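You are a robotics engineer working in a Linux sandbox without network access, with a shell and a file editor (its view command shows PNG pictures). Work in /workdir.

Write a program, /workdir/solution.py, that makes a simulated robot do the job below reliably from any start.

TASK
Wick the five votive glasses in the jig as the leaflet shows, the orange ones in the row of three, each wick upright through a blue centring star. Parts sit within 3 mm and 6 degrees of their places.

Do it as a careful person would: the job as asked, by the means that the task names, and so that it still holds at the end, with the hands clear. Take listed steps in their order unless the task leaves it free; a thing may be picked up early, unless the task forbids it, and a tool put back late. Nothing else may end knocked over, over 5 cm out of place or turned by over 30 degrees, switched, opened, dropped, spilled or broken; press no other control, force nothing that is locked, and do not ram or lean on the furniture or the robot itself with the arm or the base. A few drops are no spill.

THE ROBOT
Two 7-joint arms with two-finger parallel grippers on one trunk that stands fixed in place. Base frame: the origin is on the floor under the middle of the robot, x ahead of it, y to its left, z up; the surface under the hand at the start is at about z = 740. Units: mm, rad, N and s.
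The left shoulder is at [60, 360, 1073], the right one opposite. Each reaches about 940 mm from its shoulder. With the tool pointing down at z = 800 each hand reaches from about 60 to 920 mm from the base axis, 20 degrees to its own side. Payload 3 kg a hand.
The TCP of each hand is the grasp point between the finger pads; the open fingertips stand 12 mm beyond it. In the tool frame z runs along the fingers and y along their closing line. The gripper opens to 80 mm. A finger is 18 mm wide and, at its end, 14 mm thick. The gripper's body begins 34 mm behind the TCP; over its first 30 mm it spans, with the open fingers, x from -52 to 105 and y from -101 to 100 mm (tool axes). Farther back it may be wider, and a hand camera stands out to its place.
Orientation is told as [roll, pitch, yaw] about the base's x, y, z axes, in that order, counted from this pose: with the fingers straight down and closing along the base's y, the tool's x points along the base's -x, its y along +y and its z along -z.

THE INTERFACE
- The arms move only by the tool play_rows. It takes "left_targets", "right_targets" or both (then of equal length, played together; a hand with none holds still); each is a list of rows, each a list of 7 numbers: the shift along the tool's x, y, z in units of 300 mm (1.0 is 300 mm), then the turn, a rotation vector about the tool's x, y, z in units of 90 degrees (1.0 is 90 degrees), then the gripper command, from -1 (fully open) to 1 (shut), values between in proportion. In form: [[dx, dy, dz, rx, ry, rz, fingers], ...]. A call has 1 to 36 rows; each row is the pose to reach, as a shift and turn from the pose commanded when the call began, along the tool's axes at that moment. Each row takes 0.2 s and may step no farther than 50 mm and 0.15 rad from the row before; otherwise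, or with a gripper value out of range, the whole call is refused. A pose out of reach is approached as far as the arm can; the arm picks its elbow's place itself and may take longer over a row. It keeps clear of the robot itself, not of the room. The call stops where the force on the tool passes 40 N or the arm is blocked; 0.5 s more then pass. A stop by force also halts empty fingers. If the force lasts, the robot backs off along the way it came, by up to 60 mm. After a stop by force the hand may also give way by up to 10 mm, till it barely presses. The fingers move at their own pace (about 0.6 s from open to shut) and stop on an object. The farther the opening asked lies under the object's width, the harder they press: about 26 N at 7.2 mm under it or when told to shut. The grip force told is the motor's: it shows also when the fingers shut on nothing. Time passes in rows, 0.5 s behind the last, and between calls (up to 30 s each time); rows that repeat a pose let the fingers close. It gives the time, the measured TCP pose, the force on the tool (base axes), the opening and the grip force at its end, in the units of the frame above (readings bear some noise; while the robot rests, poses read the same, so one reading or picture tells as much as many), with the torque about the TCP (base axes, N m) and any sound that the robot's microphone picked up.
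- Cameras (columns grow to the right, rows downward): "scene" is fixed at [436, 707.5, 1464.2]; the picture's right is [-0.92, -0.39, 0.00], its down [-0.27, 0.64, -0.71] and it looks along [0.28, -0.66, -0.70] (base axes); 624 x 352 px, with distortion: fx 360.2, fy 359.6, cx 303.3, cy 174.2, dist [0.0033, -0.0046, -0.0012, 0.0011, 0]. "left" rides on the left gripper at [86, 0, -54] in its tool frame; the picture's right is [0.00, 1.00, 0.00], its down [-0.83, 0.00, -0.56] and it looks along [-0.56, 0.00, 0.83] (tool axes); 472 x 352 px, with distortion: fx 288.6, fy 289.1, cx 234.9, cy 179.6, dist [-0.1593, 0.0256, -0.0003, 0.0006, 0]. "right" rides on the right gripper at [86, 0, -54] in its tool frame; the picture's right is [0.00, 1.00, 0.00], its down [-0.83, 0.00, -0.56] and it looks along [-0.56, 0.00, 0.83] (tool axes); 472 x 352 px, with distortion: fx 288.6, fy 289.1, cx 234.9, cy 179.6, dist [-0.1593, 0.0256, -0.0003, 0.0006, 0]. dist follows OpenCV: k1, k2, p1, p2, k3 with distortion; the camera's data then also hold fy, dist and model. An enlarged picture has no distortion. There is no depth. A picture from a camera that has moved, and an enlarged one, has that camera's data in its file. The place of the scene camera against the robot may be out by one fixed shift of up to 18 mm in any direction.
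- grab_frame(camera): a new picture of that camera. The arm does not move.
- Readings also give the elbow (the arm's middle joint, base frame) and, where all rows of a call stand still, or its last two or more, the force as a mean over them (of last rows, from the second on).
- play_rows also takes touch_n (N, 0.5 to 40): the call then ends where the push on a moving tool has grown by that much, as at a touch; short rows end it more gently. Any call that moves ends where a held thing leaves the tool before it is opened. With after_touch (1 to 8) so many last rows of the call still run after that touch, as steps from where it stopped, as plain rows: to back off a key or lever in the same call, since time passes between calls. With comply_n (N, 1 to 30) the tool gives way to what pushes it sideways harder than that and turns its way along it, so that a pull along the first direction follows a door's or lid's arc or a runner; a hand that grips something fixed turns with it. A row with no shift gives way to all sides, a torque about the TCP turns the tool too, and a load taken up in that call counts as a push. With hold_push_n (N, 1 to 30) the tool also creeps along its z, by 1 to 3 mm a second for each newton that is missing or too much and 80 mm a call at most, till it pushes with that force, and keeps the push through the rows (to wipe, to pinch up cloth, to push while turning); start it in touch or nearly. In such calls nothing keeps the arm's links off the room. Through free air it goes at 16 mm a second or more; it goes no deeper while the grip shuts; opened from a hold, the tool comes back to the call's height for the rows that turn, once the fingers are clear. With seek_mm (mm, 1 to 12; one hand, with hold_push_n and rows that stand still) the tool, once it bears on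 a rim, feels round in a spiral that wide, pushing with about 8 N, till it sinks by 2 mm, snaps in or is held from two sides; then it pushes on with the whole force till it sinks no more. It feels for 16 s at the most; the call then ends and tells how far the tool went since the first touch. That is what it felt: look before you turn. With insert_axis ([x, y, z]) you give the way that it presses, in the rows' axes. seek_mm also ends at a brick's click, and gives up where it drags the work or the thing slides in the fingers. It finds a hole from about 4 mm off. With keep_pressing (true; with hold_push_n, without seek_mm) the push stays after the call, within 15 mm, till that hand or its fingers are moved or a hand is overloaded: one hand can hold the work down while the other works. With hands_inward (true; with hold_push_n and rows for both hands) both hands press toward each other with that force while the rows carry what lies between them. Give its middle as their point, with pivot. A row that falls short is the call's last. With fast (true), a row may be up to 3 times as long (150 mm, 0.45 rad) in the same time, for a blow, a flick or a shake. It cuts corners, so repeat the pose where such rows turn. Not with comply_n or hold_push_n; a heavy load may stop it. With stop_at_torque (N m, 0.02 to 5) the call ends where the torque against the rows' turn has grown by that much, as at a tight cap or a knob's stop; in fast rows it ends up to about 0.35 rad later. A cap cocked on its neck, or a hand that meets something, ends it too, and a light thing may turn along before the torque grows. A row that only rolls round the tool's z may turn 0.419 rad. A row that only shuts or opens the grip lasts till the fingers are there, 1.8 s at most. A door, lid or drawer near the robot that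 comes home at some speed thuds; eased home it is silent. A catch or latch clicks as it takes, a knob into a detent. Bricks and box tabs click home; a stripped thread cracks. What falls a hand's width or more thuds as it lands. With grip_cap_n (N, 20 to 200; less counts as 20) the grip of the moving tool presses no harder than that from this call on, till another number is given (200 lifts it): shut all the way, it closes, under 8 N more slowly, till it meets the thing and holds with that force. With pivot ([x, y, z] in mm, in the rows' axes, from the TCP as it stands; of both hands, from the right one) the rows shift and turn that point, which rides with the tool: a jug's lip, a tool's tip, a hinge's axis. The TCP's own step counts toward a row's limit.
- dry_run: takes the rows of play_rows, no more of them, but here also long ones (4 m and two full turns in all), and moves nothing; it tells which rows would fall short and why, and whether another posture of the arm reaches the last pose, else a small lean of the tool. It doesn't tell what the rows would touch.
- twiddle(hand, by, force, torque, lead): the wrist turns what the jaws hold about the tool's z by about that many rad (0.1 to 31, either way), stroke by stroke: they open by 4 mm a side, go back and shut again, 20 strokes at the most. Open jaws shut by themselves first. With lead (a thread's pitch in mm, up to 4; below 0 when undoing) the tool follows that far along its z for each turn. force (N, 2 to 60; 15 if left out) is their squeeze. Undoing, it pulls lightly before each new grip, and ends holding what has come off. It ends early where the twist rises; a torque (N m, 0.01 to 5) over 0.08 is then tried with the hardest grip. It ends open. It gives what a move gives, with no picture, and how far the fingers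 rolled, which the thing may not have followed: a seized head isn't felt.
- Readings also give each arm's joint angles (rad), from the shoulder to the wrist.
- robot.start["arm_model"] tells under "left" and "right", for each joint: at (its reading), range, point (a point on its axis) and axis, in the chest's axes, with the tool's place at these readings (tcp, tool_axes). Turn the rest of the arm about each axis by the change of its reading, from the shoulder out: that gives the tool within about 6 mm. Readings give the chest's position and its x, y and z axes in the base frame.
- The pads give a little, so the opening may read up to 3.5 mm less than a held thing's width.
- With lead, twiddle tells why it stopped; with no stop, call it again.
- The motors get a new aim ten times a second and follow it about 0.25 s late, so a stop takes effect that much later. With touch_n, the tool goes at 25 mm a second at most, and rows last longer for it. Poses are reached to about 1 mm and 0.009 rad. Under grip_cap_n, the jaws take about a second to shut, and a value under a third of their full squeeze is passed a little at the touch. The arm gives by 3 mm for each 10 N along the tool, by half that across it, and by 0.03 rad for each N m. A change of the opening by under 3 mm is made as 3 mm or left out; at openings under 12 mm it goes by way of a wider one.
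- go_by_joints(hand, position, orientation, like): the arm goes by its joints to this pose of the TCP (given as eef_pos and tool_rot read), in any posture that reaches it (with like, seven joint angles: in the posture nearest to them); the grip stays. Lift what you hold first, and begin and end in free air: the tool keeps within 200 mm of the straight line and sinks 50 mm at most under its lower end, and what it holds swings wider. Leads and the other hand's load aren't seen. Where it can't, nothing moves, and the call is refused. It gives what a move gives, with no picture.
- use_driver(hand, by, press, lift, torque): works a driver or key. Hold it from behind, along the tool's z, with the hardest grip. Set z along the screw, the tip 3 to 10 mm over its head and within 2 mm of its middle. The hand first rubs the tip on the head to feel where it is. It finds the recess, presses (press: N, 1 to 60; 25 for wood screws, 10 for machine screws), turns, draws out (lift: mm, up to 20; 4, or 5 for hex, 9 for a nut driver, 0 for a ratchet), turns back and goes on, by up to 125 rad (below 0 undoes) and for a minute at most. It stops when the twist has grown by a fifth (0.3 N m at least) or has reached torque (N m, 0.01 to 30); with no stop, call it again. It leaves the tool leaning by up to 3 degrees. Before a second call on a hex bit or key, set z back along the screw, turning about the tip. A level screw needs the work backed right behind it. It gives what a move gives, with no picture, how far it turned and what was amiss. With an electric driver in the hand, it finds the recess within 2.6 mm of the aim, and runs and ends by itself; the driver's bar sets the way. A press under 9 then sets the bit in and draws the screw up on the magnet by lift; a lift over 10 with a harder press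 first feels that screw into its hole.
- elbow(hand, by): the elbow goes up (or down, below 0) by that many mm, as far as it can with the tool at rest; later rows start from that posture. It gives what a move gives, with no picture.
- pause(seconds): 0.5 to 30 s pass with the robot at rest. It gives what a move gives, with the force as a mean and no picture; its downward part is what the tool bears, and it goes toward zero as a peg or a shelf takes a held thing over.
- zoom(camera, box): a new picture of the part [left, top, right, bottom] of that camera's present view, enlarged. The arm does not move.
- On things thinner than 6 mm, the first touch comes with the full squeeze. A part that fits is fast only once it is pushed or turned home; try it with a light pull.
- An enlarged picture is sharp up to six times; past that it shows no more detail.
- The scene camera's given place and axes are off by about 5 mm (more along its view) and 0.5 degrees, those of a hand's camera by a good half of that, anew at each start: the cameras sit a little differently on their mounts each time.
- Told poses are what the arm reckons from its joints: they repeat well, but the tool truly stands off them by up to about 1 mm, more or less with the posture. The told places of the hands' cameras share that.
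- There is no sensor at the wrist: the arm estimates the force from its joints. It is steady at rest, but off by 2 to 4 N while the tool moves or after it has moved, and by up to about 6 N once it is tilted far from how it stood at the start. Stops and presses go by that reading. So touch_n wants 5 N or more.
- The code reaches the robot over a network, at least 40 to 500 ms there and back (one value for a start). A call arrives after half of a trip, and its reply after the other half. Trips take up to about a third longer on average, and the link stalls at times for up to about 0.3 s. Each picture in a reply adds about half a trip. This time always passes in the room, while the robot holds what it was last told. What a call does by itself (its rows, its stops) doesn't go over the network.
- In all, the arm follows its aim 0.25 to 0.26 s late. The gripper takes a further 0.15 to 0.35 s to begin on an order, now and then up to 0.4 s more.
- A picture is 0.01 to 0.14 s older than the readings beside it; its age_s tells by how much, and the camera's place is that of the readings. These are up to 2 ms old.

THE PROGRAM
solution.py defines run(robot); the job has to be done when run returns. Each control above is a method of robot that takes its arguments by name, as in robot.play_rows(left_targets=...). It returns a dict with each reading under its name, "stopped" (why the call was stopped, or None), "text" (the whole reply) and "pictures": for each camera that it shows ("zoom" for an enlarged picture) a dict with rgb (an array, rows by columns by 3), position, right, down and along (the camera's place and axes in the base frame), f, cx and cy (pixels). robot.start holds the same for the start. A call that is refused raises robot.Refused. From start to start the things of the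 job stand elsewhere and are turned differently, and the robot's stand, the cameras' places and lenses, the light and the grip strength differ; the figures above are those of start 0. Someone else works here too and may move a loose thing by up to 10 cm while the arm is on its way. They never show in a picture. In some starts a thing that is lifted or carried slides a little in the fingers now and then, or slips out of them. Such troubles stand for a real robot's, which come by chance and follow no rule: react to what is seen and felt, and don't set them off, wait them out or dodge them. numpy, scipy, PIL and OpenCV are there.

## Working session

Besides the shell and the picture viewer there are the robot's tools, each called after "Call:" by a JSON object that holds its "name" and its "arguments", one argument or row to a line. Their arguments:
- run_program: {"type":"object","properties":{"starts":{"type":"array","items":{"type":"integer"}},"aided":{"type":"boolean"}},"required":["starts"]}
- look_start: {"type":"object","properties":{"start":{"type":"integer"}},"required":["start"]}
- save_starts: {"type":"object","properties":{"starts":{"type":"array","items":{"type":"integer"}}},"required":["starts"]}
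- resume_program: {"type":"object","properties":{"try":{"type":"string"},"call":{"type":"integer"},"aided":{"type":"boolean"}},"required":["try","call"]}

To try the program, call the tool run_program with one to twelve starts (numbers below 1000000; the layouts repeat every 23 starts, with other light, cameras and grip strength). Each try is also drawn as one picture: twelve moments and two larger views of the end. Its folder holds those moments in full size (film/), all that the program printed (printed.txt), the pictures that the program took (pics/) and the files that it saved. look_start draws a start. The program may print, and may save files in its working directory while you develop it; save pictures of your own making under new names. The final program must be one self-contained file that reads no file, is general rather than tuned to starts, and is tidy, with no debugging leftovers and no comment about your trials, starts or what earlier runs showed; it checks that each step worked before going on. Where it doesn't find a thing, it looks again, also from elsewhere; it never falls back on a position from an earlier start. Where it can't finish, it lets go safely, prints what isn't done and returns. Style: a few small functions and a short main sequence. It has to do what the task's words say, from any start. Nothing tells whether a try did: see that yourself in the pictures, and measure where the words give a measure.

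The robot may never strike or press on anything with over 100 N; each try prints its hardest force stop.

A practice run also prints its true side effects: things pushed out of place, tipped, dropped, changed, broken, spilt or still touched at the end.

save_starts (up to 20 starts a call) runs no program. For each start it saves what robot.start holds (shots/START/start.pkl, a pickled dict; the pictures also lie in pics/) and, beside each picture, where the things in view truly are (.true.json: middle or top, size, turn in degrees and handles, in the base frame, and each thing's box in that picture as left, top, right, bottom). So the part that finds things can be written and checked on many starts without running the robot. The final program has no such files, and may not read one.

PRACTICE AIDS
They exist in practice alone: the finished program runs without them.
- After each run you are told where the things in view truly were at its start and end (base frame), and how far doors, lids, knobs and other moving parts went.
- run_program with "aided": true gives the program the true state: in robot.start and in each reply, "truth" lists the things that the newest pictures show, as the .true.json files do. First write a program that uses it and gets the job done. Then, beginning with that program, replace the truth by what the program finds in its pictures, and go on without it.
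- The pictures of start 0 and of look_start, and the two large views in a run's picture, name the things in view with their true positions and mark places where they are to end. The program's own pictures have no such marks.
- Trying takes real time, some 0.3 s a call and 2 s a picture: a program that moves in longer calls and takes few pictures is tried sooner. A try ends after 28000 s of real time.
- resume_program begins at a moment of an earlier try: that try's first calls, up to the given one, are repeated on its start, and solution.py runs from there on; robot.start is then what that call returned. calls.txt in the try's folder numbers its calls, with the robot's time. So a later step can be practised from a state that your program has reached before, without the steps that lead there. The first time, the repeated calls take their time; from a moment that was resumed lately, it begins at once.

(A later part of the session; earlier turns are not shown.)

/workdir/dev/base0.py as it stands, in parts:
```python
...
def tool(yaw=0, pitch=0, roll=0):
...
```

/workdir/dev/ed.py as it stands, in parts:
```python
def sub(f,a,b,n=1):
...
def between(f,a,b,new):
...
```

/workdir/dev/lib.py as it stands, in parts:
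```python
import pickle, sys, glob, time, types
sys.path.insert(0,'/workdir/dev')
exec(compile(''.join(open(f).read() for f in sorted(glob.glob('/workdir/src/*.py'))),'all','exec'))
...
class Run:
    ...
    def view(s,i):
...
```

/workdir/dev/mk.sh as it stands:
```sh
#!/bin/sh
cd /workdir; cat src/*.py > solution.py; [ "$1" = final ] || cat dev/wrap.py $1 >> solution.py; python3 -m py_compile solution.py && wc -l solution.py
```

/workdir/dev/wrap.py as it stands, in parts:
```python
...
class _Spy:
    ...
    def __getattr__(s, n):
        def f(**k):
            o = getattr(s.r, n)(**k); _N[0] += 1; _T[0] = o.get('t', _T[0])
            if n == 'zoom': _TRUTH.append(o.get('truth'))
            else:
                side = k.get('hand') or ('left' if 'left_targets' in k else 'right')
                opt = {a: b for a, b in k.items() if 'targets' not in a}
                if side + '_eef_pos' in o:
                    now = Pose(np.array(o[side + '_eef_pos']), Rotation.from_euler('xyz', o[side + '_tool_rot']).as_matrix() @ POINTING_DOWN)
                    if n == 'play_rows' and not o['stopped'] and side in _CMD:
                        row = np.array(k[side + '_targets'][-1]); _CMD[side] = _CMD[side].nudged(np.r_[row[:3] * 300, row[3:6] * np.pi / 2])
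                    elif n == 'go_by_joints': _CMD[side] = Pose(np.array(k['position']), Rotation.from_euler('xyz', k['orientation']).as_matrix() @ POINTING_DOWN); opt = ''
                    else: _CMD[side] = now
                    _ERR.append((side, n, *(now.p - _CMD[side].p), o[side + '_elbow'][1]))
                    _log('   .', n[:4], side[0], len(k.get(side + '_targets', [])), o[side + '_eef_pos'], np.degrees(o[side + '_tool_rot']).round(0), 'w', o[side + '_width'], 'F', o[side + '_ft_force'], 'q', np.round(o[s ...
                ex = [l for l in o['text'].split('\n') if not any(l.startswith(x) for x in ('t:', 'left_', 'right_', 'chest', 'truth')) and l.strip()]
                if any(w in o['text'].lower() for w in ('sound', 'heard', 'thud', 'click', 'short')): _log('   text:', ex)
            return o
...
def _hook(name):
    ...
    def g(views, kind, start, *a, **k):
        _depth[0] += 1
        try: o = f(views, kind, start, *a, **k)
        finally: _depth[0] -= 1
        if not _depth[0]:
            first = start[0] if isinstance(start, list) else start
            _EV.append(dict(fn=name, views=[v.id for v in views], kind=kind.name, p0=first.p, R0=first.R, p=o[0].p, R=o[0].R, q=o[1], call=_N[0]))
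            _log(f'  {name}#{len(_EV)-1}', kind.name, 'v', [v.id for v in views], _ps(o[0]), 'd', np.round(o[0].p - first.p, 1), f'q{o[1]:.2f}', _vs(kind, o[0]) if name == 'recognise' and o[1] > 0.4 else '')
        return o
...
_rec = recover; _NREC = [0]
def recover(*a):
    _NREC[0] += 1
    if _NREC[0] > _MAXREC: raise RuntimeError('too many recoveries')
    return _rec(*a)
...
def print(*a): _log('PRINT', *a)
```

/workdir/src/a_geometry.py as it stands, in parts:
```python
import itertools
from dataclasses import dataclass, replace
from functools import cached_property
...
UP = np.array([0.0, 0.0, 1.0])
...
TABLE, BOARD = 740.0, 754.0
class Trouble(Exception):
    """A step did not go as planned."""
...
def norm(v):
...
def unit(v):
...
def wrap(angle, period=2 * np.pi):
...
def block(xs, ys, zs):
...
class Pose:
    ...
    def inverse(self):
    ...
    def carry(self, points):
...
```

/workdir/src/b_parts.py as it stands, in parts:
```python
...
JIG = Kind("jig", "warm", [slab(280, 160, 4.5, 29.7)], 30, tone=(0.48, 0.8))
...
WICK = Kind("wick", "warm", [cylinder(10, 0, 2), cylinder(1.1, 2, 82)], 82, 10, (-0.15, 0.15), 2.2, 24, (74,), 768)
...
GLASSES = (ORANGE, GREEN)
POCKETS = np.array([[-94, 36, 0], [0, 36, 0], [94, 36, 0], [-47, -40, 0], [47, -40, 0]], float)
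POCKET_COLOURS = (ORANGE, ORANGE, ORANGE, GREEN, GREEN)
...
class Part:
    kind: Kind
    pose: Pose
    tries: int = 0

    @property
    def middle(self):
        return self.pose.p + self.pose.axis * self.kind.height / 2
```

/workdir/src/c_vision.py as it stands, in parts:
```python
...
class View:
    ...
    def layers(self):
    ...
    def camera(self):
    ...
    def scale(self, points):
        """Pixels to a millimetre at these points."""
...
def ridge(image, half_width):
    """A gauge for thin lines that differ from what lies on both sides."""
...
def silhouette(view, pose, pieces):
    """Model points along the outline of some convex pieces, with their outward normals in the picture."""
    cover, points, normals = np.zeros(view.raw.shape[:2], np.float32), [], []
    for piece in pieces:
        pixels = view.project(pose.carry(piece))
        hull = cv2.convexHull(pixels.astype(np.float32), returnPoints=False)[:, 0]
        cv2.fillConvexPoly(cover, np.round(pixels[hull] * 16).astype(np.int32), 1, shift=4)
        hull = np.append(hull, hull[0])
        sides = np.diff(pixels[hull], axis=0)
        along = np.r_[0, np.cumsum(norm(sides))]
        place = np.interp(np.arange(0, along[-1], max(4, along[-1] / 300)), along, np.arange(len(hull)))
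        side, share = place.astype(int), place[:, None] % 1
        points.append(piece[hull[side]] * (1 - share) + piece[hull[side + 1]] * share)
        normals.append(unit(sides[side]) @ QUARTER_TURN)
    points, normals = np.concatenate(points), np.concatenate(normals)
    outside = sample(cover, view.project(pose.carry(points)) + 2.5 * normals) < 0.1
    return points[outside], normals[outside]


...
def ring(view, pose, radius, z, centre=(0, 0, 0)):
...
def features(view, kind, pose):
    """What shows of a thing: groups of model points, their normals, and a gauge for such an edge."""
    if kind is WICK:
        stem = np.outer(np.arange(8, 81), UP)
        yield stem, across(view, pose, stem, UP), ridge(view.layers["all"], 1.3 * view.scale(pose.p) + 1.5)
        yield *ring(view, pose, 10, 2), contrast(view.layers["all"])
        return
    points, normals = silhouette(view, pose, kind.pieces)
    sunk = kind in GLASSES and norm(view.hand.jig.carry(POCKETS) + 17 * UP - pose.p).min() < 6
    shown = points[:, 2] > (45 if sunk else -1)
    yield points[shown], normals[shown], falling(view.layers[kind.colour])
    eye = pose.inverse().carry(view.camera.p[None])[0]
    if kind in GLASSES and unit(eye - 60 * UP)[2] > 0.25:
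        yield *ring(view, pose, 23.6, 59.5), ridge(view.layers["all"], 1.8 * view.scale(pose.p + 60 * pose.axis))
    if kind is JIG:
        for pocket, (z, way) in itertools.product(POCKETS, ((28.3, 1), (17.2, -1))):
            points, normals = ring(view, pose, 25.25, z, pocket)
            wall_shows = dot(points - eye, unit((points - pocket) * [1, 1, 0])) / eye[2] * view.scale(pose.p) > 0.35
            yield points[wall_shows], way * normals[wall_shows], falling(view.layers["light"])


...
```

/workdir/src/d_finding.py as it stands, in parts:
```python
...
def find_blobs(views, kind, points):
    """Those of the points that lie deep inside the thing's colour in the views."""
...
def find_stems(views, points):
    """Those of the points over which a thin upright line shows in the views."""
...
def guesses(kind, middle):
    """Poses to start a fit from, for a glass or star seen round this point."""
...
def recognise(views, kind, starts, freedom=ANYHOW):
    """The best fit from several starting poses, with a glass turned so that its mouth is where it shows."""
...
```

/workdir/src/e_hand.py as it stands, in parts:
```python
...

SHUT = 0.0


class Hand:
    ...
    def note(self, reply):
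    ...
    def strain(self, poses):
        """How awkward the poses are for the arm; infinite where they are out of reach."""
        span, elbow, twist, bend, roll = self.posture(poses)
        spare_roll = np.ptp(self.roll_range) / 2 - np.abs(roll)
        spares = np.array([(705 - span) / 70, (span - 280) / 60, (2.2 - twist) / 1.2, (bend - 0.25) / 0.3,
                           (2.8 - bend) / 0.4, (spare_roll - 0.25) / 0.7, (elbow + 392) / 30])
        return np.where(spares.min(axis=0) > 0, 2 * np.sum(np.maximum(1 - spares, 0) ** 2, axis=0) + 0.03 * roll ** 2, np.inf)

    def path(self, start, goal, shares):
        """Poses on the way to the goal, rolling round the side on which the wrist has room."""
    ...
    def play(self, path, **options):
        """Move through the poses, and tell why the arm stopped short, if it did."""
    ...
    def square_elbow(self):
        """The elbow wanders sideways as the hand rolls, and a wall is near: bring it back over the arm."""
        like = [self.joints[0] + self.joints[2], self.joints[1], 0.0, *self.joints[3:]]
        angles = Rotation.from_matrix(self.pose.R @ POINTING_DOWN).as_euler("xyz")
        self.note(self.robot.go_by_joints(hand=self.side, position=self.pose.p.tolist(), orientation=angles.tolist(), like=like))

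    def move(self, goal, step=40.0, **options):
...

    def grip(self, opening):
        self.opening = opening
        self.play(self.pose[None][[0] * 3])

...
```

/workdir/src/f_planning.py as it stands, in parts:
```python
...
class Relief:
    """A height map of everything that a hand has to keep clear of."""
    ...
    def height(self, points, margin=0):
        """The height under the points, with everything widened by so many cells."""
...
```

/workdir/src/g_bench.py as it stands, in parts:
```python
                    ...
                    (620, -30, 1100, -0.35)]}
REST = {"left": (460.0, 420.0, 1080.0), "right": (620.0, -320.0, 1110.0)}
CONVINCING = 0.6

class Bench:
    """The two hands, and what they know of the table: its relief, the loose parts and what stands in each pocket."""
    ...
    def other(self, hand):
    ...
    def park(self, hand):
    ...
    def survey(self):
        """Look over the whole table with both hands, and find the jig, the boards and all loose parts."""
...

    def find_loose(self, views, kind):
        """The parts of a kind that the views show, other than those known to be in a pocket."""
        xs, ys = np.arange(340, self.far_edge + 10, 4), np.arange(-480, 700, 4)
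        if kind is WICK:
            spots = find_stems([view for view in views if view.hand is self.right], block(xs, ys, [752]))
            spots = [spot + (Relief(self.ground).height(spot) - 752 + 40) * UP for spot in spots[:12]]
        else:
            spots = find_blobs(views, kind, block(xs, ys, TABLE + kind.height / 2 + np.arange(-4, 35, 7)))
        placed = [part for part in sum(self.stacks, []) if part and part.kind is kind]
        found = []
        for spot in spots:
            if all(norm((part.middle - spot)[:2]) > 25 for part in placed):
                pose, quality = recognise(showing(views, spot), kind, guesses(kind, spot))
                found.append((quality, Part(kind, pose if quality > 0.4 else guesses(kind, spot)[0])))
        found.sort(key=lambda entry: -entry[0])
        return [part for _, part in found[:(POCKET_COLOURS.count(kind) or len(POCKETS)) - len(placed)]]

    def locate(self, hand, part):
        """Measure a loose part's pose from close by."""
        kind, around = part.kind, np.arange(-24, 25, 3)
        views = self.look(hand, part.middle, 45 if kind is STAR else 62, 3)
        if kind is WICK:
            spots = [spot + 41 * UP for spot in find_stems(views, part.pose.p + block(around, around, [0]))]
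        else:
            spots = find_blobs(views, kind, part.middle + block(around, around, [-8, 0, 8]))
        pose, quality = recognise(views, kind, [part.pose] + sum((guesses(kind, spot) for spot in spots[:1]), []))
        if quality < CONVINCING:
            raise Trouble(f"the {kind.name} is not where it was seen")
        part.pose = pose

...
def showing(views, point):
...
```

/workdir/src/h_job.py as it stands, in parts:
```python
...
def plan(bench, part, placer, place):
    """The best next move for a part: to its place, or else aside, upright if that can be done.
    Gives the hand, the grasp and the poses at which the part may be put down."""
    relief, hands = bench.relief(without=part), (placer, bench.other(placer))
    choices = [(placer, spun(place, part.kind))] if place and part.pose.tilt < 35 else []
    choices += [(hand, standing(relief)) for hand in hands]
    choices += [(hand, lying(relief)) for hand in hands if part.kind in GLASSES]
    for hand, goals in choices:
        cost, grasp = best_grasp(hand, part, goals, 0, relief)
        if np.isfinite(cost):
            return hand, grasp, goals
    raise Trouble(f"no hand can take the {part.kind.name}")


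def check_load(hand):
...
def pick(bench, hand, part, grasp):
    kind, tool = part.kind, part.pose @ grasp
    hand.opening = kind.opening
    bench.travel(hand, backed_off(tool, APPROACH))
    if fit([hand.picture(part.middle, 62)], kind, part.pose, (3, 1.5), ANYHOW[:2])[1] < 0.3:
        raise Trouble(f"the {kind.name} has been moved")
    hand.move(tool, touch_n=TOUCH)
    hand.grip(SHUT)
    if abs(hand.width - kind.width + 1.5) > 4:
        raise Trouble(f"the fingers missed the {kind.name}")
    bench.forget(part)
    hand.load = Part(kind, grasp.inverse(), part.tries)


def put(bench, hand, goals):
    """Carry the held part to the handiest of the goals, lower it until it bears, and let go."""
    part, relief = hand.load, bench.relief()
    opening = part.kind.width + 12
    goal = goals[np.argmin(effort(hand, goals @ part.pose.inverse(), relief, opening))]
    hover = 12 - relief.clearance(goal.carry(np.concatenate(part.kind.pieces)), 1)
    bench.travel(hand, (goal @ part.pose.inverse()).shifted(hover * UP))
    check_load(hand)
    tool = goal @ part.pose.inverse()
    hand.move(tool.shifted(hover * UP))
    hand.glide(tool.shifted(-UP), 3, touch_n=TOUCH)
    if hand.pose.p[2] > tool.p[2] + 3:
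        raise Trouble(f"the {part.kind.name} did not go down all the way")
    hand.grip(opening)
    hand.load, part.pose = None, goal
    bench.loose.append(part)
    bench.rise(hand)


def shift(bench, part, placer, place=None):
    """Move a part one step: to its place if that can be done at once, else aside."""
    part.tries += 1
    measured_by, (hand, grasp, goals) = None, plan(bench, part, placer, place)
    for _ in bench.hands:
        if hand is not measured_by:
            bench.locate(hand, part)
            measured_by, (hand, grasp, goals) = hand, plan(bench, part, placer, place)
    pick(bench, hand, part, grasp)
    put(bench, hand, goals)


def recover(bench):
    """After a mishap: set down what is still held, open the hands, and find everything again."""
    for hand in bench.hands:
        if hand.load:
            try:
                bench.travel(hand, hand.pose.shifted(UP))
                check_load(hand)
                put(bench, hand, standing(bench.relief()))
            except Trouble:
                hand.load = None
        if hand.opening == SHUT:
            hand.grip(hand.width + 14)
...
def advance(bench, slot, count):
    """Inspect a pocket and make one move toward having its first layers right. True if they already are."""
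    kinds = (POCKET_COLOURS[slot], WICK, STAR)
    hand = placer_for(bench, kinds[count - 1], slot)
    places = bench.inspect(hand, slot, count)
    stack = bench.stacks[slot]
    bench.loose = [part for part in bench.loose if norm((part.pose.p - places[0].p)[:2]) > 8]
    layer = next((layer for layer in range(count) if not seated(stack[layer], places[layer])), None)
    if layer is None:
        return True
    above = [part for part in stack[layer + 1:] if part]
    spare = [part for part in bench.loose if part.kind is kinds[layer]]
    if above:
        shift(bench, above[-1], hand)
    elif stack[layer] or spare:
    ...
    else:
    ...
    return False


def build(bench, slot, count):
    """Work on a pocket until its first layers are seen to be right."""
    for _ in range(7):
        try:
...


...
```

```bash
cd /workdir && for s in 1 6; do echo == $s; dev/lg 014_start$s 'board' | grep 'recognise.*glass\|TROUBLE in adv\|RECOV\|ADVANCE' | sed -e 's/ yaw.* q/ q/' -e 's/ glass//' -e 's/recognise//' | cut -c1-150 | head -44; done; dev/lg 014_start3 CRASH | tail -8; dev/lg 014_start6 'ADVANCE slot 4' | tail -42 | head -16 | cut -c1-220
```

```text
== 1
[48 67s] #10 orange v [0, 2, 3, 4] [739.1 450 754.5] ax[0.4 0.4 100 ] q0.33 
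[48 67s] #11 orange v [1, 2, 3, 9] [780.5 318.6 774 ] ax[93.8 15.2 31.2] q0.23 
[48 67s] #12 orange v [0, 1, 2, 3, 4, 9] [654.1 298.7 753.6] ax[0.2 -1.2 100 ] q0.31 
[48 67s] #13 orange v [1, 2, 3, 4, 9] [828.8 288.3 797.2] ax[-36.4 92 -14.3] q0.17 
[48 67s] #14 green v [1, 2, 3, 4] [650.1 515.9 777.9] ax[25.2 96.6 -5.5] q0.25 
[48 67s] #15 green v [0, 1, 2, 3, 4] [635.8 427.1 755.1] ax[1.5 0.2 100 ] q0.28 
[48 67s] #16 green v [1, 2, 3, 4] [654.9 543.7 795.8] ax[24.7 96.9 2.5] q0.14 
[48 67s] #17 green v [1, 2, 3, 4] [653.8 516.3 777.8] ax[13 98.8 -8.3] q0.27 
[48 67s] ADVANCE slot 0 count 1
[53 85s] #36 orange v [18, 19] [566 169.9 757.4] ax[0 0 100] q0.18 
[61 96s] #37 orange v [20, 21, 22] [654.1 298.6 754.3] ax[-0 -0 100] q0.86 err [0 -0.4 0.3] tilt 0.0/0
[74 117s] ADVANCE slot 0 count 1
[80 124s] #43 orange v [25, 26] [566.7 169.1 756.9] ax[0 0 100] q0.72 err [-0.3 -0.9 0.9] tilt 0.0/0
[80 124s] ADVANCE slot 1 count 1
[85 131s] #45 orange v [27, 28] [659 157.5 758.6] ax[0 0 100] q0.14 
[95 147s] #46 orange v [29, 30, 31] [739.2 450.7 754.6] ax[-0.4 -0.1 100 ] q0.90 err [0.1 -0.3 0.6] tilt 0.3/0
[106 166s] !! TROUBLE in advance the orange did not go down all the way
[106 166s] RECOVER 
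[144 212s] #61 orange v [37, 38, 39, 45] [779.3 319.9 775.2] ax[92.9 11.6 35.3] q0.24 
[144 212s] #62 orange v [37, 38] [830.6 338.7 793.4] ax[-65 -72 -24.2] q0.28 
[144 212s] #63 orange v [36, 37, 41, 45] [424.9 -1.8 742.4] ax[28.1 1.9 96 ] q0.27 
[144 212s] #64 green v [37, 38, 39, 40] [651 515 778.9] ax[20.2 97.8 -5.7] q0.29 
[144 212s] #65 green v [36, 37, 38, 39, 40] [636 426.6 754.7] ax[0.8 0.9 100 ] q0.28 
[144 212s] #66 green v [37, 38, 39, 40] [654.9 541.8 792.5] ax[22.4 97.3 5.4] q0.13 
[144 212s] #67 green v [37, 38, 39, 40] [657.1 530.4 752 ] ax[0.3 46.1 88.7] q0.26 
[144 212s] ADVANCE slot 1 count 1
[151 232s] #86 orange v [46, 47] [660.5 154.7 760.9] ax[0 0 100] q0.16 
[160 245s] #87 orange v [48, 49, 50] [435.4 -0.6 755.5] ax[-5.9 -2.5 99.8] q0.23 
[160 245s] !! TROUBLE in advance the orange is not where it was seen
[160 245s] RECOVER 
[185 274s] #92 orange v [52, 53, 54, 60] [778.1 319.9 776.9] ax[93.9 13.7 31.4] q0.22 
[185 274s] #93 orange v [52, 53] [832.7 305.1 758.3] ax[-44.2 36.7 81.8] q0.23 
[185 274s] #94 orange v [51, 52, 56, 60] [424.4 -1.9 741.3] ax[29.2 3.7 95.6] q0.22 
[185 274s] #95 green v [52, 53, 54, 55] [650.4 515.7 777.3] ax[24 97.1 -2.2] q0.31 
[185 274s] #96 green v [51, 52, 53, 54, 55] [635.4 427.4 756.4] ax[0.9 -0.6 100 ] q0.26 
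[185 274s] #97 green v [52, 53, 54, 55] [654.3 537.6 786.2] ax[22.8 95.5 18.8] q0.12 
[185 274s] #98 green v [52, 53, 54, 55] [657.5 547.2 783.6] ax[-2.1 -51.6 -85.7] q0.10 
[185 274s] ADVANCE slot 1 count 1
[192 295s] #117 orange v [61, 62] [659.7 158.6 762.2] ax[0 0 100] q0.13 
[200 306s] #118 orange v [63, 64, 65] [808.3 322.8 753.9] ax[-0.5 0.3 100 ] q0.82 err [0.2 -0.1 -0.1] tilt 0.4/0
[213 328s] !! TROUBLE in advance the orange did not go down all the way
[213 328s] RECOVER 
[248 372s] #130 orange v [69, 70, 74, 78] [442.8 -2.6 798.3] ax[2.3 0.5 100 ] q0.27 
[248 372s] #131 green v [70, 71, 72, 73] [650.2 516.7 779.2] ax[23.8 96.5 -11.1] q0.27 
== 6
[49 72s] #10 orange v [0, 1, 2, 3, 4, 9] [712.8 332.8 756.1] ax[1.3 -0.1 100 ] q0.21 
[49 72s] #11 orange v [1, 2, 3, 9] [820.4 339.6 803.4] ax[-76.1 -53.5 -36.6] q0.21 
[49 72s] #12 orange v [0, 3, 4] [804.5 447.2 773 ] ax[93 -0.2 36.7] q0.29 
[49 72s] #13 orange v [1, 2, 3, 4] [813.8 343.6 785.7] ax[-34.1 -89.3 29.3] q0.20 
[49 72s] #14 green v [0, 1, 2, 3, 4, 9] [535.1 329.4 766.8] ax[-99.5 -9.7 1.3] q0.66 err [-0.8 -0.5 2.2] tilt 89.2/90
[49 72s] #15 green v [1, 2, 3, 4] [674.3 560.7 766.8] ax[3.9 99.9 2 ] q0.65 err [-1.5 -0.3 2.4] tilt 88.9/90
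[49 72s] #16 green v [1, 2, 3, 4] [674.4 560.6 766.9] ax[4 99.9 1.9] q0.62 err [-1.4 -0.4 2.5] tilt 88.9/90
[49 72s] #17 green v [1, 2, 3, 4] [674.6 574.8 771.4] ax[3.4 99.6 -8.2] q0.35 
[49 72s] ADVANCE slot 0 count 1
[54 90s] #36 orange v [18, 19] [602.8 156 757.3] ax[0 0 100] q0.15 
[65 108s] #37 orange v [20, 21, 22] [713.4 333.2 754.9] ax[-0.5 0.1 100 ] q0.77 err [-0.7 0.2 0.9] tilt 0.3/0
[78 129s] ADVANCE slot 0 count 1
[84 137s] #43 orange v [25, 26] [598.3 156.2 757.3] ax[0 0 100] q0.71 err [-0.7 0.2 1.3] tilt 0.0/0
[84 137s] ADVANCE slot 1 count 1
[89 144s] #45 orange v [27, 28] [691.2 176.3 768.3] ax[0 0 100] q0.11 
[97 158s] #46 orange v [29, 30, 31] [801.5 329.3 754.8] ax[-1 0.1 100 ] q0.85 err [-0.9 0.3 0.8] tilt 0.6/0
[110 179s] ADVANCE slot 1 count 1
[115 185s] #52 orange v [34, 35] [692.2 171.7 757.1] ax[0 0 100] q0.69 err [-0.8 -0.3 1.1] tilt 0.0/0
[115 185s] ADVANCE slot 2 count 1
[120 191s] #54 orange v [36, 37] [781.8 185 755.9] ax[0 0 100] q0.13 
[131 209s] #55 orange v [38, 39, 40] [831.4 450.4 755 ] ax[-1.8 0.2 100 ] q0.77 err [-1.2 0.5 1 ] tilt 1.0/0
[131 209s] !! TROUBLE in advance no hand can take the orange
[131 209s] RECOVER 
[156 242s] #60 orange v [41, 44, 45] [796.8 459.9 786 ] ax[91.7 -23.2 32.6] q0.29 
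[156 242s] #61 orange v [41, 43, 44, 45] [790.2 447.6 796.3] ax[99.9 0.3 -4.5] q0.24 
[156 242s] #62 green v [41, 42, 43, 44, 45, 50] [534.9 329.1 767 ] ax[-99.5 -9.5 0.1] q0.57 err [-1 -0.8 2 ] tilt 90.0/90
[156 242s] #63 green v [42, 43, 44, 45] [674.8 561.5 766.1] ax[4 99.9 1.6] q0.63 err [-1 0.5 1.6] tilt 89.1/90
[156 242s] #64 green v [42, 43, 44, 45] [674.6 560.8 767.2] ax[4 99.9 0.4] q0.62 err [-1.2 -0.2 2.4] tilt 89.8/90
[156 242s] #65 green v [42, 43, 44, 45] [677 621.7 768.3] ax[-3.7 -99.9 -2.4] q0.39 
[156 242s] ADVANCE slot 2 count 1
[162 261s] #84 orange v [51, 52] [780.1 187.2 754.8] ax[0 0 100] q0.13 
[172 278s] #85 orange v [53, 54, 55] [831.7 450.4 754.8] ax[-1.7 0.2 100 ] q0.79 err [-0.8 0.4 0.8] tilt 1.0/0
[192 315s] ADVANCE slot 2 count 1
[199 324s] #91 orange v [58, 59] [783.8 187.1 756.3] ax[0 0 100] q0.71 err [-0.2 0.1 0.3] tilt 0.0/0
[199 324s] ADVANCE slot 3 count 1
[204 332s] #93 green v [60, 61] [662.4 93.5 751.4] ax[0 0 100] q0.05 
[215 348s] #94 green v [62, 63, 64] [675.2 561.4 766.9] ax[3.8 99.9 -0.1] q0.87 err [-0.6 0.4 1.9] tilt 90.1/90
[233 380s] ADVANCE slot 3 count 1
[240 391s] #100 green v [67, 68] [652.7 90.9 751.2] ax[0 0 100] q0.06 
[248 402s] #101 green v [69, 70, 71] [500.8 21 740.3] ax[-0.3 0.2 100 ] q0.68 err [-0.3 0.1 0.3] tilt 0.2/0
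[260 423s] ADVANCE slot 3 count 1
[265 429s] #107 green v [74, 75] [657.4 89.3 756.9] ax[0 0 100] q0.88 err [-0.6 1.3 0.9] tilt 0.0/0
[265 429s] ADVANCE slot 4 count 1
[270 436s] #109 green v [76, 77] [748.5 111.8 762.7] ax[0 0 100] q0.05 
 points, normals = silhouette(view, pose, kind.pieces)
 ~~~~~~~~~~^^^^^^^^^^^^^^^^^^^^^^^^^
 File "solution.py", line 266, in silhouette
 points.append(piece[hull[side]] * (1 - share) + piece[hull[side + 1]] * share)
 ~~~~^^^^^^^^^^
IndexError: index 33 is out of bounds for axis 0 with size 33

[539 826s] END cpu 52 min elbow -354.0
 ~~~~~^^^^^^^^^^^^^^^^^^^^
 File "solution.py", line 1003, in build
 if advance(bench, slot, count):
 ~~~~~~~^^^^^^^^^^^^^^^^^^^^
 File "solution.py", line 1073, in g
 try: return f(*a, **k)
 ~^^^^^^^^^
 File "solution.py", line 993, in advance
 shift(bench, stack[layer] or min(spare, key=lambda part: part.pose.tilt + 0.1 * part.pose.p[0]), hand, places[layer])
 ~~~~~^^^^^^^^^^^^^^^^^^^^^^^^^^^^^^^^^^^^^^^^^^^^^^^^^^^^^^^^^^^^^^^^^^^^^^^^^^^^^^^^^^^^^^^^^^^^^^^^^^^^^^^^^^^^^^^^
 File "solution.py", line 938, in shift
 bench.locate(hand, part)
 ~~~~~~~~~~~~^^^^^^^^^^^^
 File "solution.py", line 801, in locate
 views = self.look(hand, part.middle, 45 if kind is STAR else 62, 3)
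 File "solution.py", line 742, in look
```

```bash
cd /workdir && cat > /tmp/e9.py <<'EOF'
import sys; sys.path.insert(0,'/workdir/dev')
from ed import *
sub('src/c_vision.py', """    eye = pose.inverse().carry(view.camera.p[None])[0]
    if kind in GLASSES and unit(eye - 60 * UP)[2] > 0.25:
        yield *ring(view, pose, 23.6, 59.5), ridge(view.layers["all"], 1.8 * view.scale(pose.p + 60 * pose.axis))
    if kind is JIG:
""", """    if sunk:
        yield *ring(view, pose, 23.6, 59.5), ridge(view.layers["all"], 1.8 * view.scale(pose.p + 60 * pose.axis))
    if kind is JIG:
        eye = pose.inverse().carry(view.camera.p[None])[0]
""")
sub('src/c_vision.py', "np.arange(0, along[-1], max(4,", "np.arange(0, along[-1] - 0.1, max(4,")
sub('src/e_hand.py', """        self.note(self.robot.go_by_joints(hand=self.side, position=self.pose.p.tolist(), orientation=angles.tolist(), like=like))
""", """        with contextlib.suppress(self.robot.Refused):
            self.note(self.robot.go_by_joints(hand=self.side, position=self.pose.p.tolist(), orientation=angles.tolist(), like=like))
""")
sub('src/a_geometry.py', "import itertools\n", "import contextlib\nimport itertools\n")
sub('src/g_bench.py', 'REST = {"left": (460.0, 420.0, 1080.0), "right": (620.0, -320.0, 1110.0)}\n', '')
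sub('src/e_hand.py', "SHUT = 0.0\n", 'SHUT = 0.0\nREST = {"left": (440.0, 530.0, 1100.0), "right": (620.0, -320.0, 1110.0)}\n')
sub('src/e_hand.py', """        spares = np.array([""", """        apart = REST["left"][1] - poses.p[..., 1] if self.side == "right" else poses.p[..., 1] - REST["right"][1]
        spares = np.array([(apart - 230) / 30, """)
sub('src/e_hand.py', """    def grip(self""", '''    def seek(self):
        """Feel for the hole that the held thing bears on the rim of, and push the thing in."""
        self.play(self.pose[None][[0] * 3], hold_push_n=12, seek_mm=4, insert_axis=(-UP @ self.pose.R).tolist())

    def grip(self''')
sub('src/h_job.py', """    if hand.pose.p[2] > tool.p[2] + 3:
""", """    if hand.pose.p[2] > tool.p[2] + 3 and part.kind in GLASSES and goal.p[2] > TABLE + 10 and goal.tilt < 5:
        hand.seek()
    if hand.pose.p[2] > tool.p[2] + 3:
""")
between('src/g_bench.py', "    def find_loose(", "    def locate(", '''    def find_loose(self, views, kind):
        """The parts of a kind that the views show, other than those known to be in a pocket; the clearest first."""
        xs, ys = np.arange(340, self.far_edge + 10, 4), np.arange(-480, 700, 4)
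        if kind is WICK:
            spots = find_stems([view for view in views if view.hand is self.right], block(xs, ys, [752]))
            spots = [spot + (Relief(self.ground).height(spot) - 752 + 40) * UP for spot in spots[:12]]
        else:
            spots = find_blobs(views, kind, block(xs, ys, TABLE + kind.height / 2 + np.arange(-4, 35, 7)))
        fits = [recognise(showing(views, spot), kind, guesses(kind, spot)) for spot in spots]
        known, found = [part for part in sum(self.stacks, []) if part and part.kind is kind], []
        for pose, quality in sorted(fits, key=lambda entry: -entry[1]):
            part = Part(kind, pose)
            if all(norm((other.middle - part.middle)[:2]) > 1.4 * kind.radius + 5 for other in known + found):
                found.append(part)
        return found[:(POCKET_COLOURS.count(kind) or len(POCKETS)) - len(known)]

''')
sub('src/b_parts.py', "    tries: int = 0\n", "")
sub('src/h_job.py', "    part.tries += 1\n", "")
sub('src/h_job.py', ", part.tries)", ")")
sub('src/h_job.py', """    raise Trouble(f"no hand can take the {part.kind.name}")

""", """
""")
sub('src/h_job.py', "may be put down.", "may be put down; None if no hand can take it.")
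between('src/h_job.py', "def shift(", "def recover(", '''def shift(bench, part, placer, place=None):
    """Move a part one step: to its place if that can be done at once, else aside. False if no hand can take it."""
    measured_by, move = None, plan(bench, part, placer, place)
    for _ in bench.hands:
        if move and move[0] is not measured_by:
            bench.locate(move[0], part)
            measured_by, move = move[0], plan(bench, part, placer, place)
    if move:
        hand, grasp, goals = move
        pick(bench, hand, part, grasp)
        put(bench, hand, goals)
    return bool(move)


def fetch(bench, parts, placer, place):
    """Move one of the parts toward the place, or else clear away something that lies next to the first of them."""
    near = [other for other in bench.loose if other not in parts and norm(other.middle - parts[0].middle) < 150]
    near.sort(key=lambda other: norm(other.middle - parts[0].middle))
    if not (any(shift(bench, part, placer, place) for part in parts) or any(shift(bench, part, placer) for part in near)):
        raise Trouble(f"no hand can take the {parts[0].kind.name}")


''')
between('src/h_job.py', "    if above:\n", "def build(", '''    spare.sort(key=lambda part: part.pose.tilt + 0.1 * part.pose.p[0])
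    if not (above or stack[layer] or spare):
        raise Trouble(f"no {kinds[layer].name} was found")
    fetch(bench, above[-1:] or ([stack[layer]] if stack[layer] else spare), hand, None if above else places[layer])
    return False


def stand_up(bench):
    """Make one move toward having all glasses stand, before the jig fills and hems them in. True if no more can be done."""
    return not any(shift(bench, part, bench.left) for part in bench.loose if part.kind in GLASSES and part.pose.tilt > 35)


''')
between('src/h_job.py', "def build(", None, '''def persist(bench, step, *arguments):
    """Repeat a step until it reports success, recovering from mishaps."""
    for _ in range(9):
        try:
            if step(bench, *arguments):
                return True
        except Trouble as trouble:
            print(trouble)
            recover(bench)
    return False


def run(robot):
    bench = Bench(robot)
    bench.survey()
    persist(bench, stand_up)
    for count in (1, 2, 3):
        for slot in range(len(POCKETS)):
            persist(bench, advance, slot, count)
    for hand in bench.hands:
        bench.park(hand)
''')
sub('dev/wrap.py', "('sound', 'heard', 'thud', 'click', 'short')):", "('sound', 'heard', 'thud', 'click', 'short')) or 'seek_mm' in k:")
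sub('dev/wrap.py', "'left_', 'right_',", "'left_', 'right_', 'right joints', 'left joints',")
EOF
python3 /tmp/e9.py; dev/mk.sh; grep -n 'ADVANCE slot 0 count 2' runs/014_start3/log.txt
```

```text
1128 solution.py
673:[529 811s] ADVANCE slot 0 count 2
```

Call:
{"name": "run_program", "arguments": {
  "starts": [1,3,4,6],
  "aided": true
}}

```text
start 1: the program ran to its end; ended at 939 s after 604 calls; force stops 0; side effects: none; picture: runs/015_start1/film.png
truly, at the start (base frame, mm): wicking jig middle [656.0, 122.0, 755.0], turned -7.0 degrees; votive glass middle [808.0, 323.0, 784.0], turned 8.0 degrees; votive wick middle [808.0, -83.0, 792.0], turned 90.0 degrees; wick centring star middle [745.0, -43.0, 761.0], turned -115.0 degrees; votive glass middle [739.0, 451.0, 784.0], turned -166.0 degrees; votive wick middle [808.0, -129.0, 792.0], turned 90.0 degrees; wick centring star middle [653.0, -88.0, 764.0], turned 87.0 degrees; votive glass middle [654.0, 299.0, 784.0], turned -106.0 degrees; votive wick middle [808.0, -175.0, 792.0], turned 90.0 degrees; wick centring star middle [705.0, -220.0, 765.0], turned 168.0 degrees; votive glass middle [657.0, 545.0, 777.0], turned 134.0 degrees; votive wick middle [808.0, -221.0, 792.0], turned 90.0 degrees; wick centring star middle [526.0, -48.0, 750.0], turned -1.0 degrees; votive glass middle [636.0, 428.0, 784.0], turned -115.0 degrees; votive wick middle [808.0, -267.0, 792.0], turned 90.0 degrees; wick centring star middle [634.0, -215.0, 764.0], turned -90.0 degrees
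truly, at the end (base frame, mm): wicking jig middle [656.0, 122.0, 755.0], turned -7.0 degrees; votive glass middle [754.0, 147.0, 786.0], turned -51.0 degrees; votive wick middle [808.0, -83.0, 792.0], turned 90.0 degrees; wick centring star middle [745.0, -43.0, 761.0], turned -115.0 degrees; votive glass middle [660.0, 158.0, 786.0], turned 159.0 degrees; votive wick middle [808.0, -129.0, 792.0], turned 90.0 degrees; wick centring star middle [653.0, -88.0, 764.0], turned 87.0 degrees; votive glass middle [567.0, 169.0, 786.0], turned -120.0 degrees; votive wick middle [567.0, 170.0, 803.0], turned -175.0 degrees; wick centring star middle [705.0, -220.0, 765.0], turned 168.0 degrees; votive glass middle [698.0, 77.0, 786.0], turned 129.0 degrees; votive wick middle [808.0, -221.0, 792.0], turned 90.0 degrees; wick centring star middle [526.0, -48.0, 750.0], turned -1.0 degrees; votive glass middle [605.0, 88.0, 786.0], turned -146.0 degrees; votive wick middle [808.0, -267.0, 792.0], turned 90.0 degrees; wick centring star middle [634.0, -215.0, 764.0], turned -90.0 degrees

start 3: the program ran to its end; ended at 727 s after 464 calls; force stops 0; side effects: none; picture: runs/015_start3/film.png
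truly, at the start (base frame, mm): wicking jig middle [662.0, 83.0, 755.0], turned 1.0 degrees; votive glass middle [690.0, 305.0, 784.0], turned -36.0 degrees; votive wick middle [758.0, -83.0, 792.0], turned 90.0 degrees; wick centring star middle [674.0, -100.0, 764.0], turned -90.0 degrees; votive glass middle [622.0, 584.0, 765.0], turned 5.0 degrees; votive wick middle [758.0, -129.0, 792.0], turned 90.0 degrees; wick centring star middle [674.0, -175.0, 765.0], turned -90.0 degrees; votive glass middle [608.0, 225.0, 765.0], turned -174.0 degrees; votive wick middle [758.0, -175.0, 792.0], turned 90.0 degrees; wick centring star middle [674.0, -250.0, 764.0], turned -90.0 degrees; votive glass middle [603.0, 446.0, 784.0], turned -24.0 degrees; votive wick middle [758.0, -221.0, 792.0], turned 90.0 degrees; wick centring star middle [584.0, -135.0, 764.0], turned -90.0 degrees; votive glass middle [496.0, 428.0, 777.0], turned -8.0 degrees; votive wick middle [758.0, -267.0, 792.0], turned 90.0 degrees; wick centring star middle [593.0, -231.0, 764.0], turned -136.0 degrees
truly, at the end (base frame, mm): wicking jig middle [662.0, 83.0, 755.0], turned 1.0 degrees; votive glass middle [755.0, 121.0, 786.0], turned -25.0 degrees; votive wick middle [758.0, -83.0, 792.0], turned 90.0 degrees; wick centring star middle [674.0, -100.0, 764.0], turned -90.0 degrees; votive glass middle [567.0, 118.0, 786.0], turned -108.0 degrees; votive wick middle [566.0, 118.0, 803.0], turned 118.0 degrees; wick centring star middle [674.0, -175.0, 765.0], turned -90.0 degrees; votive glass middle [662.0, 119.0, 786.0], turned -164.0 degrees; votive wick middle [758.0, -175.0, 792.0], turned 90.0 degrees; wick centring star middle [674.0, -250.0, 764.0], turned -90.0 degrees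; votive glass middle [616.0, 43.0, 786.0], turned -69.0 degrees; votive wick middle [758.0, -221.0, 792.0], turned 90.0 degrees; wick centring star middle [584.0, -135.0, 764.0], turned -90.0 degrees; votive glass middle [710.0, 44.0, 786.0], turned -100.0 degrees; votive wick middle [758.0, -267.0, 792.0], turned 90.0 degrees; wick centring star middle [593.0, -231.0, 764.0], turned -136.0 degrees

start 4: the program ran to its end; ended at 491 s after 309 calls; force stops 0; side effects: none; picture: runs/015_start4/film.png
truly, at the start (base frame, mm): wicking jig middle [628.0, 115.0, 755.0], turned -90.0 degrees; votive glass middle [732.0, 397.0, 784.0], turned -88.0 degrees; votive wick middle [758.0, -83.0, 792.0], turned 90.0 degrees; wick centring star middle [809.0, -141.0, 755.0], turned -170.0 degrees; votive glass middle [755.0, 475.0, 784.0], turned -13.0 degrees; votive wick middle [758.0, -129.0, 792.0], turned 90.0 degrees; wick centring star middle [663.0, -92.0, 764.0], turned 114.0 degrees; votive glass middle [751.0, 225.0, 765.0], turned 179.0 degrees; votive wick middle [758.0, -175.0, 792.0], turned 90.0 degrees; wick centring star middle [701.0, -230.0, 765.0], turned 117.0 degrees; votive glass middle [628.0, 528.0, 784.0], turned -153.0 degrees; votive wick middle [758.0, -221.0, 792.0], turned 90.0 degrees; wick centring star middle [584.0, -135.0, 764.0], turned -90.0 degrees; votive glass middle [513.0, 381.0, 784.0], turned 44.0 degrees; votive wick middle [758.0, -267.0, 792.0], turned 90.0 degrees; wick centring star middle [570.0, -255.0, 764.0], turned -76.0 degrees
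truly, at the end (base frame, mm): wicking jig middle [623.0, 117.0, 755.0], turned -89.0 degrees; votive glass middle [657.0, 211.0, 786.0], turned -163.0 degrees; votive wick middle [758.0, -83.0, 792.0], turned 90.0 degrees; wick centring star middle [809.0, -141.0, 755.0], turned -170.0 degrees; votive glass middle [659.0, 117.0, 786.0], turned -137.0 degrees; votive wick middle [758.0, -129.0, 792.0], turned 90.0 degrees; wick centring star middle [663.0, -92.0, 764.0], turned 114.0 degrees; votive glass middle [751.0, 225.0, 765.0], turned 179.0 degrees; votive wick middle [758.0, -175.0, 792.0], turned 90.0 degrees; wick centring star middle [701.0, -230.0, 765.0], turned 117.0 degrees; votive glass middle [628.0, 528.0, 784.0], turned -153.0 degrees; votive wick middle [758.0, -221.0, 792.0], turned 90.0 degrees; wick centring star middle [584.0, -135.0, 764.0], turned -90.0 degrees; votive glass middle [513.0, 381.0, 784.0], turned 44.0 degrees; votive wick middle [758.0, -267.0, 792.0], turned 90.0 degrees; wick centring star middle [570.0, -255.0, 764.0], turned -76.0 degrees

start 6: the program ran to its end; ended at 907 s after 550 calls; force stops 0; side effects: none; picture: runs/015_start6/film.png
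truly, at the start (base frame, mm): wicking jig middle [698.0, 136.0, 755.0], turned 9.0 degrees; votive glass middle [802.0, 329.0, 784.0], turned -139.0 degrees; votive wick middle [807.0, -68.0, 792.0], turned 90.0 degrees; wick centring star middle [745.0, -64.0, 765.0], turned -179.0 degrees; votive glass middle [832.0, 450.0, 784.0], turned -159.0 degrees; votive wick middle [807.0, -114.0, 792.0], turned 90.0 degrees; wick centring star middle [687.0, -161.0, 765.0], turned 180.0 degrees; votive glass middle [714.0, 333.0, 784.0], turned 25.0 degrees; votive wick middle [807.0, -160.0, 792.0], turned 90.0 degrees; wick centring star middle [723.0, -235.0, 764.0], turned -90.0 degrees; votive glass middle [677.0, 591.0, 765.0], turned 177.0 degrees; votive wick middle [807.0, -206.0, 792.0], turned 90.0 degrees; wick centring star middle [554.0, -40.0, 755.0], turned 70.0 degrees; votive glass middle [506.0, 327.0, 765.0], turned 95.0 degrees; votive wick middle [807.0, -252.0, 792.0], turned 90.0 degrees; wick centring star middle [630.0, -235.0, 764.0], turned -111.0 degrees
truly, at the end (base frame, mm): wicking jig middle [698.0, 136.0, 755.0], turned 9.0 degrees; votive glass middle [692.0, 171.0, 786.0], turned 139.0 degrees; votive wick middle [807.0, -68.0, 792.0], turned 90.0 degrees; wick centring star middle [745.0, -64.0, 765.0], turned -179.0 degrees; votive glass middle [785.0, 186.0, 786.0], turned -94.0 degrees; votive wick middle [441.0, 237.0, 781.0], turned -167.0 degrees; wick centring star middle [687.0, -161.0, 765.0], turned 180.0 degrees; votive glass middle [599.0, 156.0, 786.0], turned 2.0 degrees; votive wick middle [807.0, -160.0, 792.0], turned 90.0 degrees; wick centring star middle [723.0, -235.0, 764.0], turned -90.0 degrees;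 votive glass middle [751.0, 105.0, 786.0], turned 143.0 degrees; votive wick middle [588.0, 157.0, 801.0], turned -150.0 degrees; wick centring star middle [554.0, -40.0, 755.0], turned 70.0 degrees; votive glass middle [658.0, 89.0, 786.0], turned -18.0 degrees; votive wick middle [807.0, -252.0, 792.0], turned 90.0 degrees; wick centring star middle [630.0, -235.0, 764.0], turned -111.0 degrees
```

```bash
cd /workdir && for s in 1 3 4 6; do echo == $s; dev/lg 015_start$s 'board' | grep -A1 'STOP\|seek_mm\|PRINT' | grep 'seek_mm\|PRINT\|text' | sed -e 's/STOP stopped in//' -e 's/hand): the force.*/touch/' -e 's/ax\[[^]]*\]//g' -e "s/{'hold.*}//" -e 's/ glass//' | cut -c1-235 | head -16; done; dev/lg 015_start3 'count 2' | grep -v 'play\|go_b\|board' | head -16 | cut -c1-200
```

```text
== 1
[269 422s] PRINT the wick did not go down all the way
[383 598s] PRINT the wick did not go down all the way
[448 699s] PRINT the wick did not go down all the way
[540 840s] PRINT the wick did not go down all the way
[604 939s] PRINT the wick is not seen in the hand
[604 939s] PRINT CRASH any recoveries')
== 3
[165 262s]  play l 3 [662.6, 119.9, 798.1] [-0 10 -74] w 49.8 F [-0.8, 1.9, 2.3]  STOP
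[165 262s] text: ['the left tool went since the first touch: [0.3, -0.1, -10.8]', 'stopped in row 3 (left hand): it sank and bears again, or is held from two sides; the commanded pose is now the measured one']
[200 315s]  play l 3 [756.5, 121.8, 798.8] [-1 0 -44] w 49.8 F [-0.5, 1.3, 3.3]  STOP 
[200 315s] text: ['the left tool went since the first touch: [-0.3, 0.5, -6.3]', 'stopped in row 3 (left hand): it sank and bears again, or is held from two sides; the commanded pose is now the measured one']
[208 325s] PRINT no orange was found
[266 418s]  play l 3 [616.7, 42.9, 799.3] [-0 -0 -74] w 49.6 F [1.1, 0.7, 2.6]  STOP st
[266 418s] text: ['the left tool went since the first touch: [0.0, 0.4, -6.3]', 'stopped in row 3 (left hand): it sank and bears again, or is held from two sides; the commanded pose is now the measured one']
[300 469s] PRINT the green is not seen in the hand
[355 554s] PRINT the wick is not where it was seen
[422 658s] PRINT the wick is not where it was seen
[464 727s] PRINT the wick is not where it was seen
[464 727s] PRINT CRASH any recoveries')
== 4
[75 135s]  play l 3 [657.1, 211.6, 797.9] [-0 -1 -58] w 49.4 F [-1.9, -3.5, 7.0]  
[75 135s] text: ['the left tool went since the first touch: [-7.5, 2.0, -0.1]']
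[77 138s] PRINT the left hand stopped short: out of reach
[189 310s]  play l 3 [659.4, 118.0, 798.5] [0 -0 -74] w 49.6 F [-0.4, 1.3, -0.1]  ST
[189 310s] text: ['the left tool went since the first touch: [-0.8, 0.6, -11.3]', 'stopped in row 3 (left hand): it sank and bears again, or is held from two sides; the commanded pose is now the measured one']
[206 332s] PRINT the orange is not where it was seen
[244 389s] PRINT no hand can take the orange
[276 438s] PRINT no hand can take the orange
[309 491s] PRINT no hand can take the orange
[309 491s] PRINT CRASH any recoveries')
== 6
[136 230s]  play l 3 [598.5, 158.0, 799.4] [-0 -0 -66] w 49.8 F [0.9, -0.1, 2.3]  STO
[136 230s] text: ['the left tool went since the first touch: [-0.7, 1.1, -11.4]', 'stopped in row 3 (left hand): it sank and bears again, or is held from two sides; the commanded pose is now the measured one']
[170 284s]  play l 3 [691.7, 173.2, 798.2] [0 -10 -81] w 49.6 F [0.5, 0.8, 1.5]  STOP sto
[170 284s] text: ['the left tool went since the first touch: [-1.0, 0.6, -12.0]', 'stopped in row 3 (left hand): it sank and bears again, or is held from two sides; the commanded pose is now the measured one']
[192 317s] PRINT no hand can take the orange
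[317 525s]  play l 3 [750.2, 104.9, 799.4] [0 10 -140] w 49.1 F [-0.3, 0.2, 2.0]  STOP 
[317 525s] text: ['the left tool went since the first touch: [-0.6, 0.6, -6.6]', 'stopped in row 3 (left hand): it sank and bears again, or is held from two sides; the commanded pose is now the measured one']
[409 679s] PRINT the wick did not go down all the way
[466 769s] PRINT the wick is not where it was seen
[507 836s] PRINT the wick is not where it was seen
[550 907s] PRINT the wick is not where it was seen
[550 907s] PRINT CRASH any recoveries')
[336 524s] ADVANCE slot 0 count 2
[346 541s] fit#145 jig v [96, 97] [662.8 83.5 740 ] ax[0 0 100] yaw0.8 d [-0.4 1.1 0 ] q0.70 
[346 541s] recognise#146 orange glass v [96, 97] [567.8 117.5 757.1] ax[0 0 100] yaw0.8 d [-0.5 -0.7 -0.1] q0.75 err [0.8 -0.5 1.1] tilt 0.0/0
[346 541s] recognise#147 wick v [96, 97] [568.3 115.9 789.9] ax[-1.3 4.5 99.9] yaw40.6 d [0.5 -1.6 21.9] q0.53 err [-190.2 200.7 38.8] tilt 2.7/0
[355 554s] recognise#148 wick v [98, 99, 100] [668.7 -250.2 773.2] ax[-0 0 100] yaw-72.5 d [-0.1 0.3 1.8] q0.31 
[355 554s] !! TROUBLE in advance the wick is not where it was seen
[355 554s] PRINT the wick is not where it was seen
[355 554s] RECOVER 
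[381 586s] fit#149 jig v [106, 107, 108, 109, 110] [663.2 82.4 740 ] ax[0 0 100] yaw0.8 d [0 0 0] q0.65 
[381 586s] fit#150 jig v [101, 102, 103, 104, 105] [662.9 83.6 740 ] ax[0 0 100] yaw1.0 d [0 0 0] q0.77 
[381 586s] recognise#153 orange glass v [101, 102, 103, 104, 105, 106, 107, 110] [663.2 119.7 763.7] ax[0.5 -1.1 100 ] yaw-27.2 d [-0.8 3.7 -7.3] q0.34 
[381 586s] recognise#154 orange glass v [101, 102, 103, 104, 105, 106, 107, 110] [569.2 119.4 766.1] ax[-1.2 -6.8 99.8] yaw44.5 d [1.2 3.4 16.1] q0.38 
[381 586s] recognise#155 orange glass v [101, 102, 103, 104, 105, 106, 107, 109, 110] [755.5 122.3 756.1] ax[2.5 -1.7 100 ] yaw112.0 d [-0.5 2.3 -14.9] q0.19 
[381 586s] recognise#156 green glass v [101, 102, 103, 106, 107, 110] [617.2 42.9 756.7] ax[0.5 -0.4 100 ] yaw71.9 d [-2.8 -1.1 -14.3] q0.18 
[381 586s] recognise#157 green glass v [101, 103, 106, 107, 109, 110] [715.3 51.3 757 ] ax[-8.4 -14.4 98.6] yaw112.2 d [-0.7 7.3 -14 ] q0.41 err [2.8 3 0.6] tilt 9.6/0
[381 586s] recognise#158 wick v [101, 106, 107, 108, 109, 110] [759.3 -267.5 749.7] ax[-0.4 0.8 100 ] yaw-0.2 d [-0.7 0.5 -3.3] q0.67 err [1.1 -0.1 -1.4] tilt 0.5/0
```

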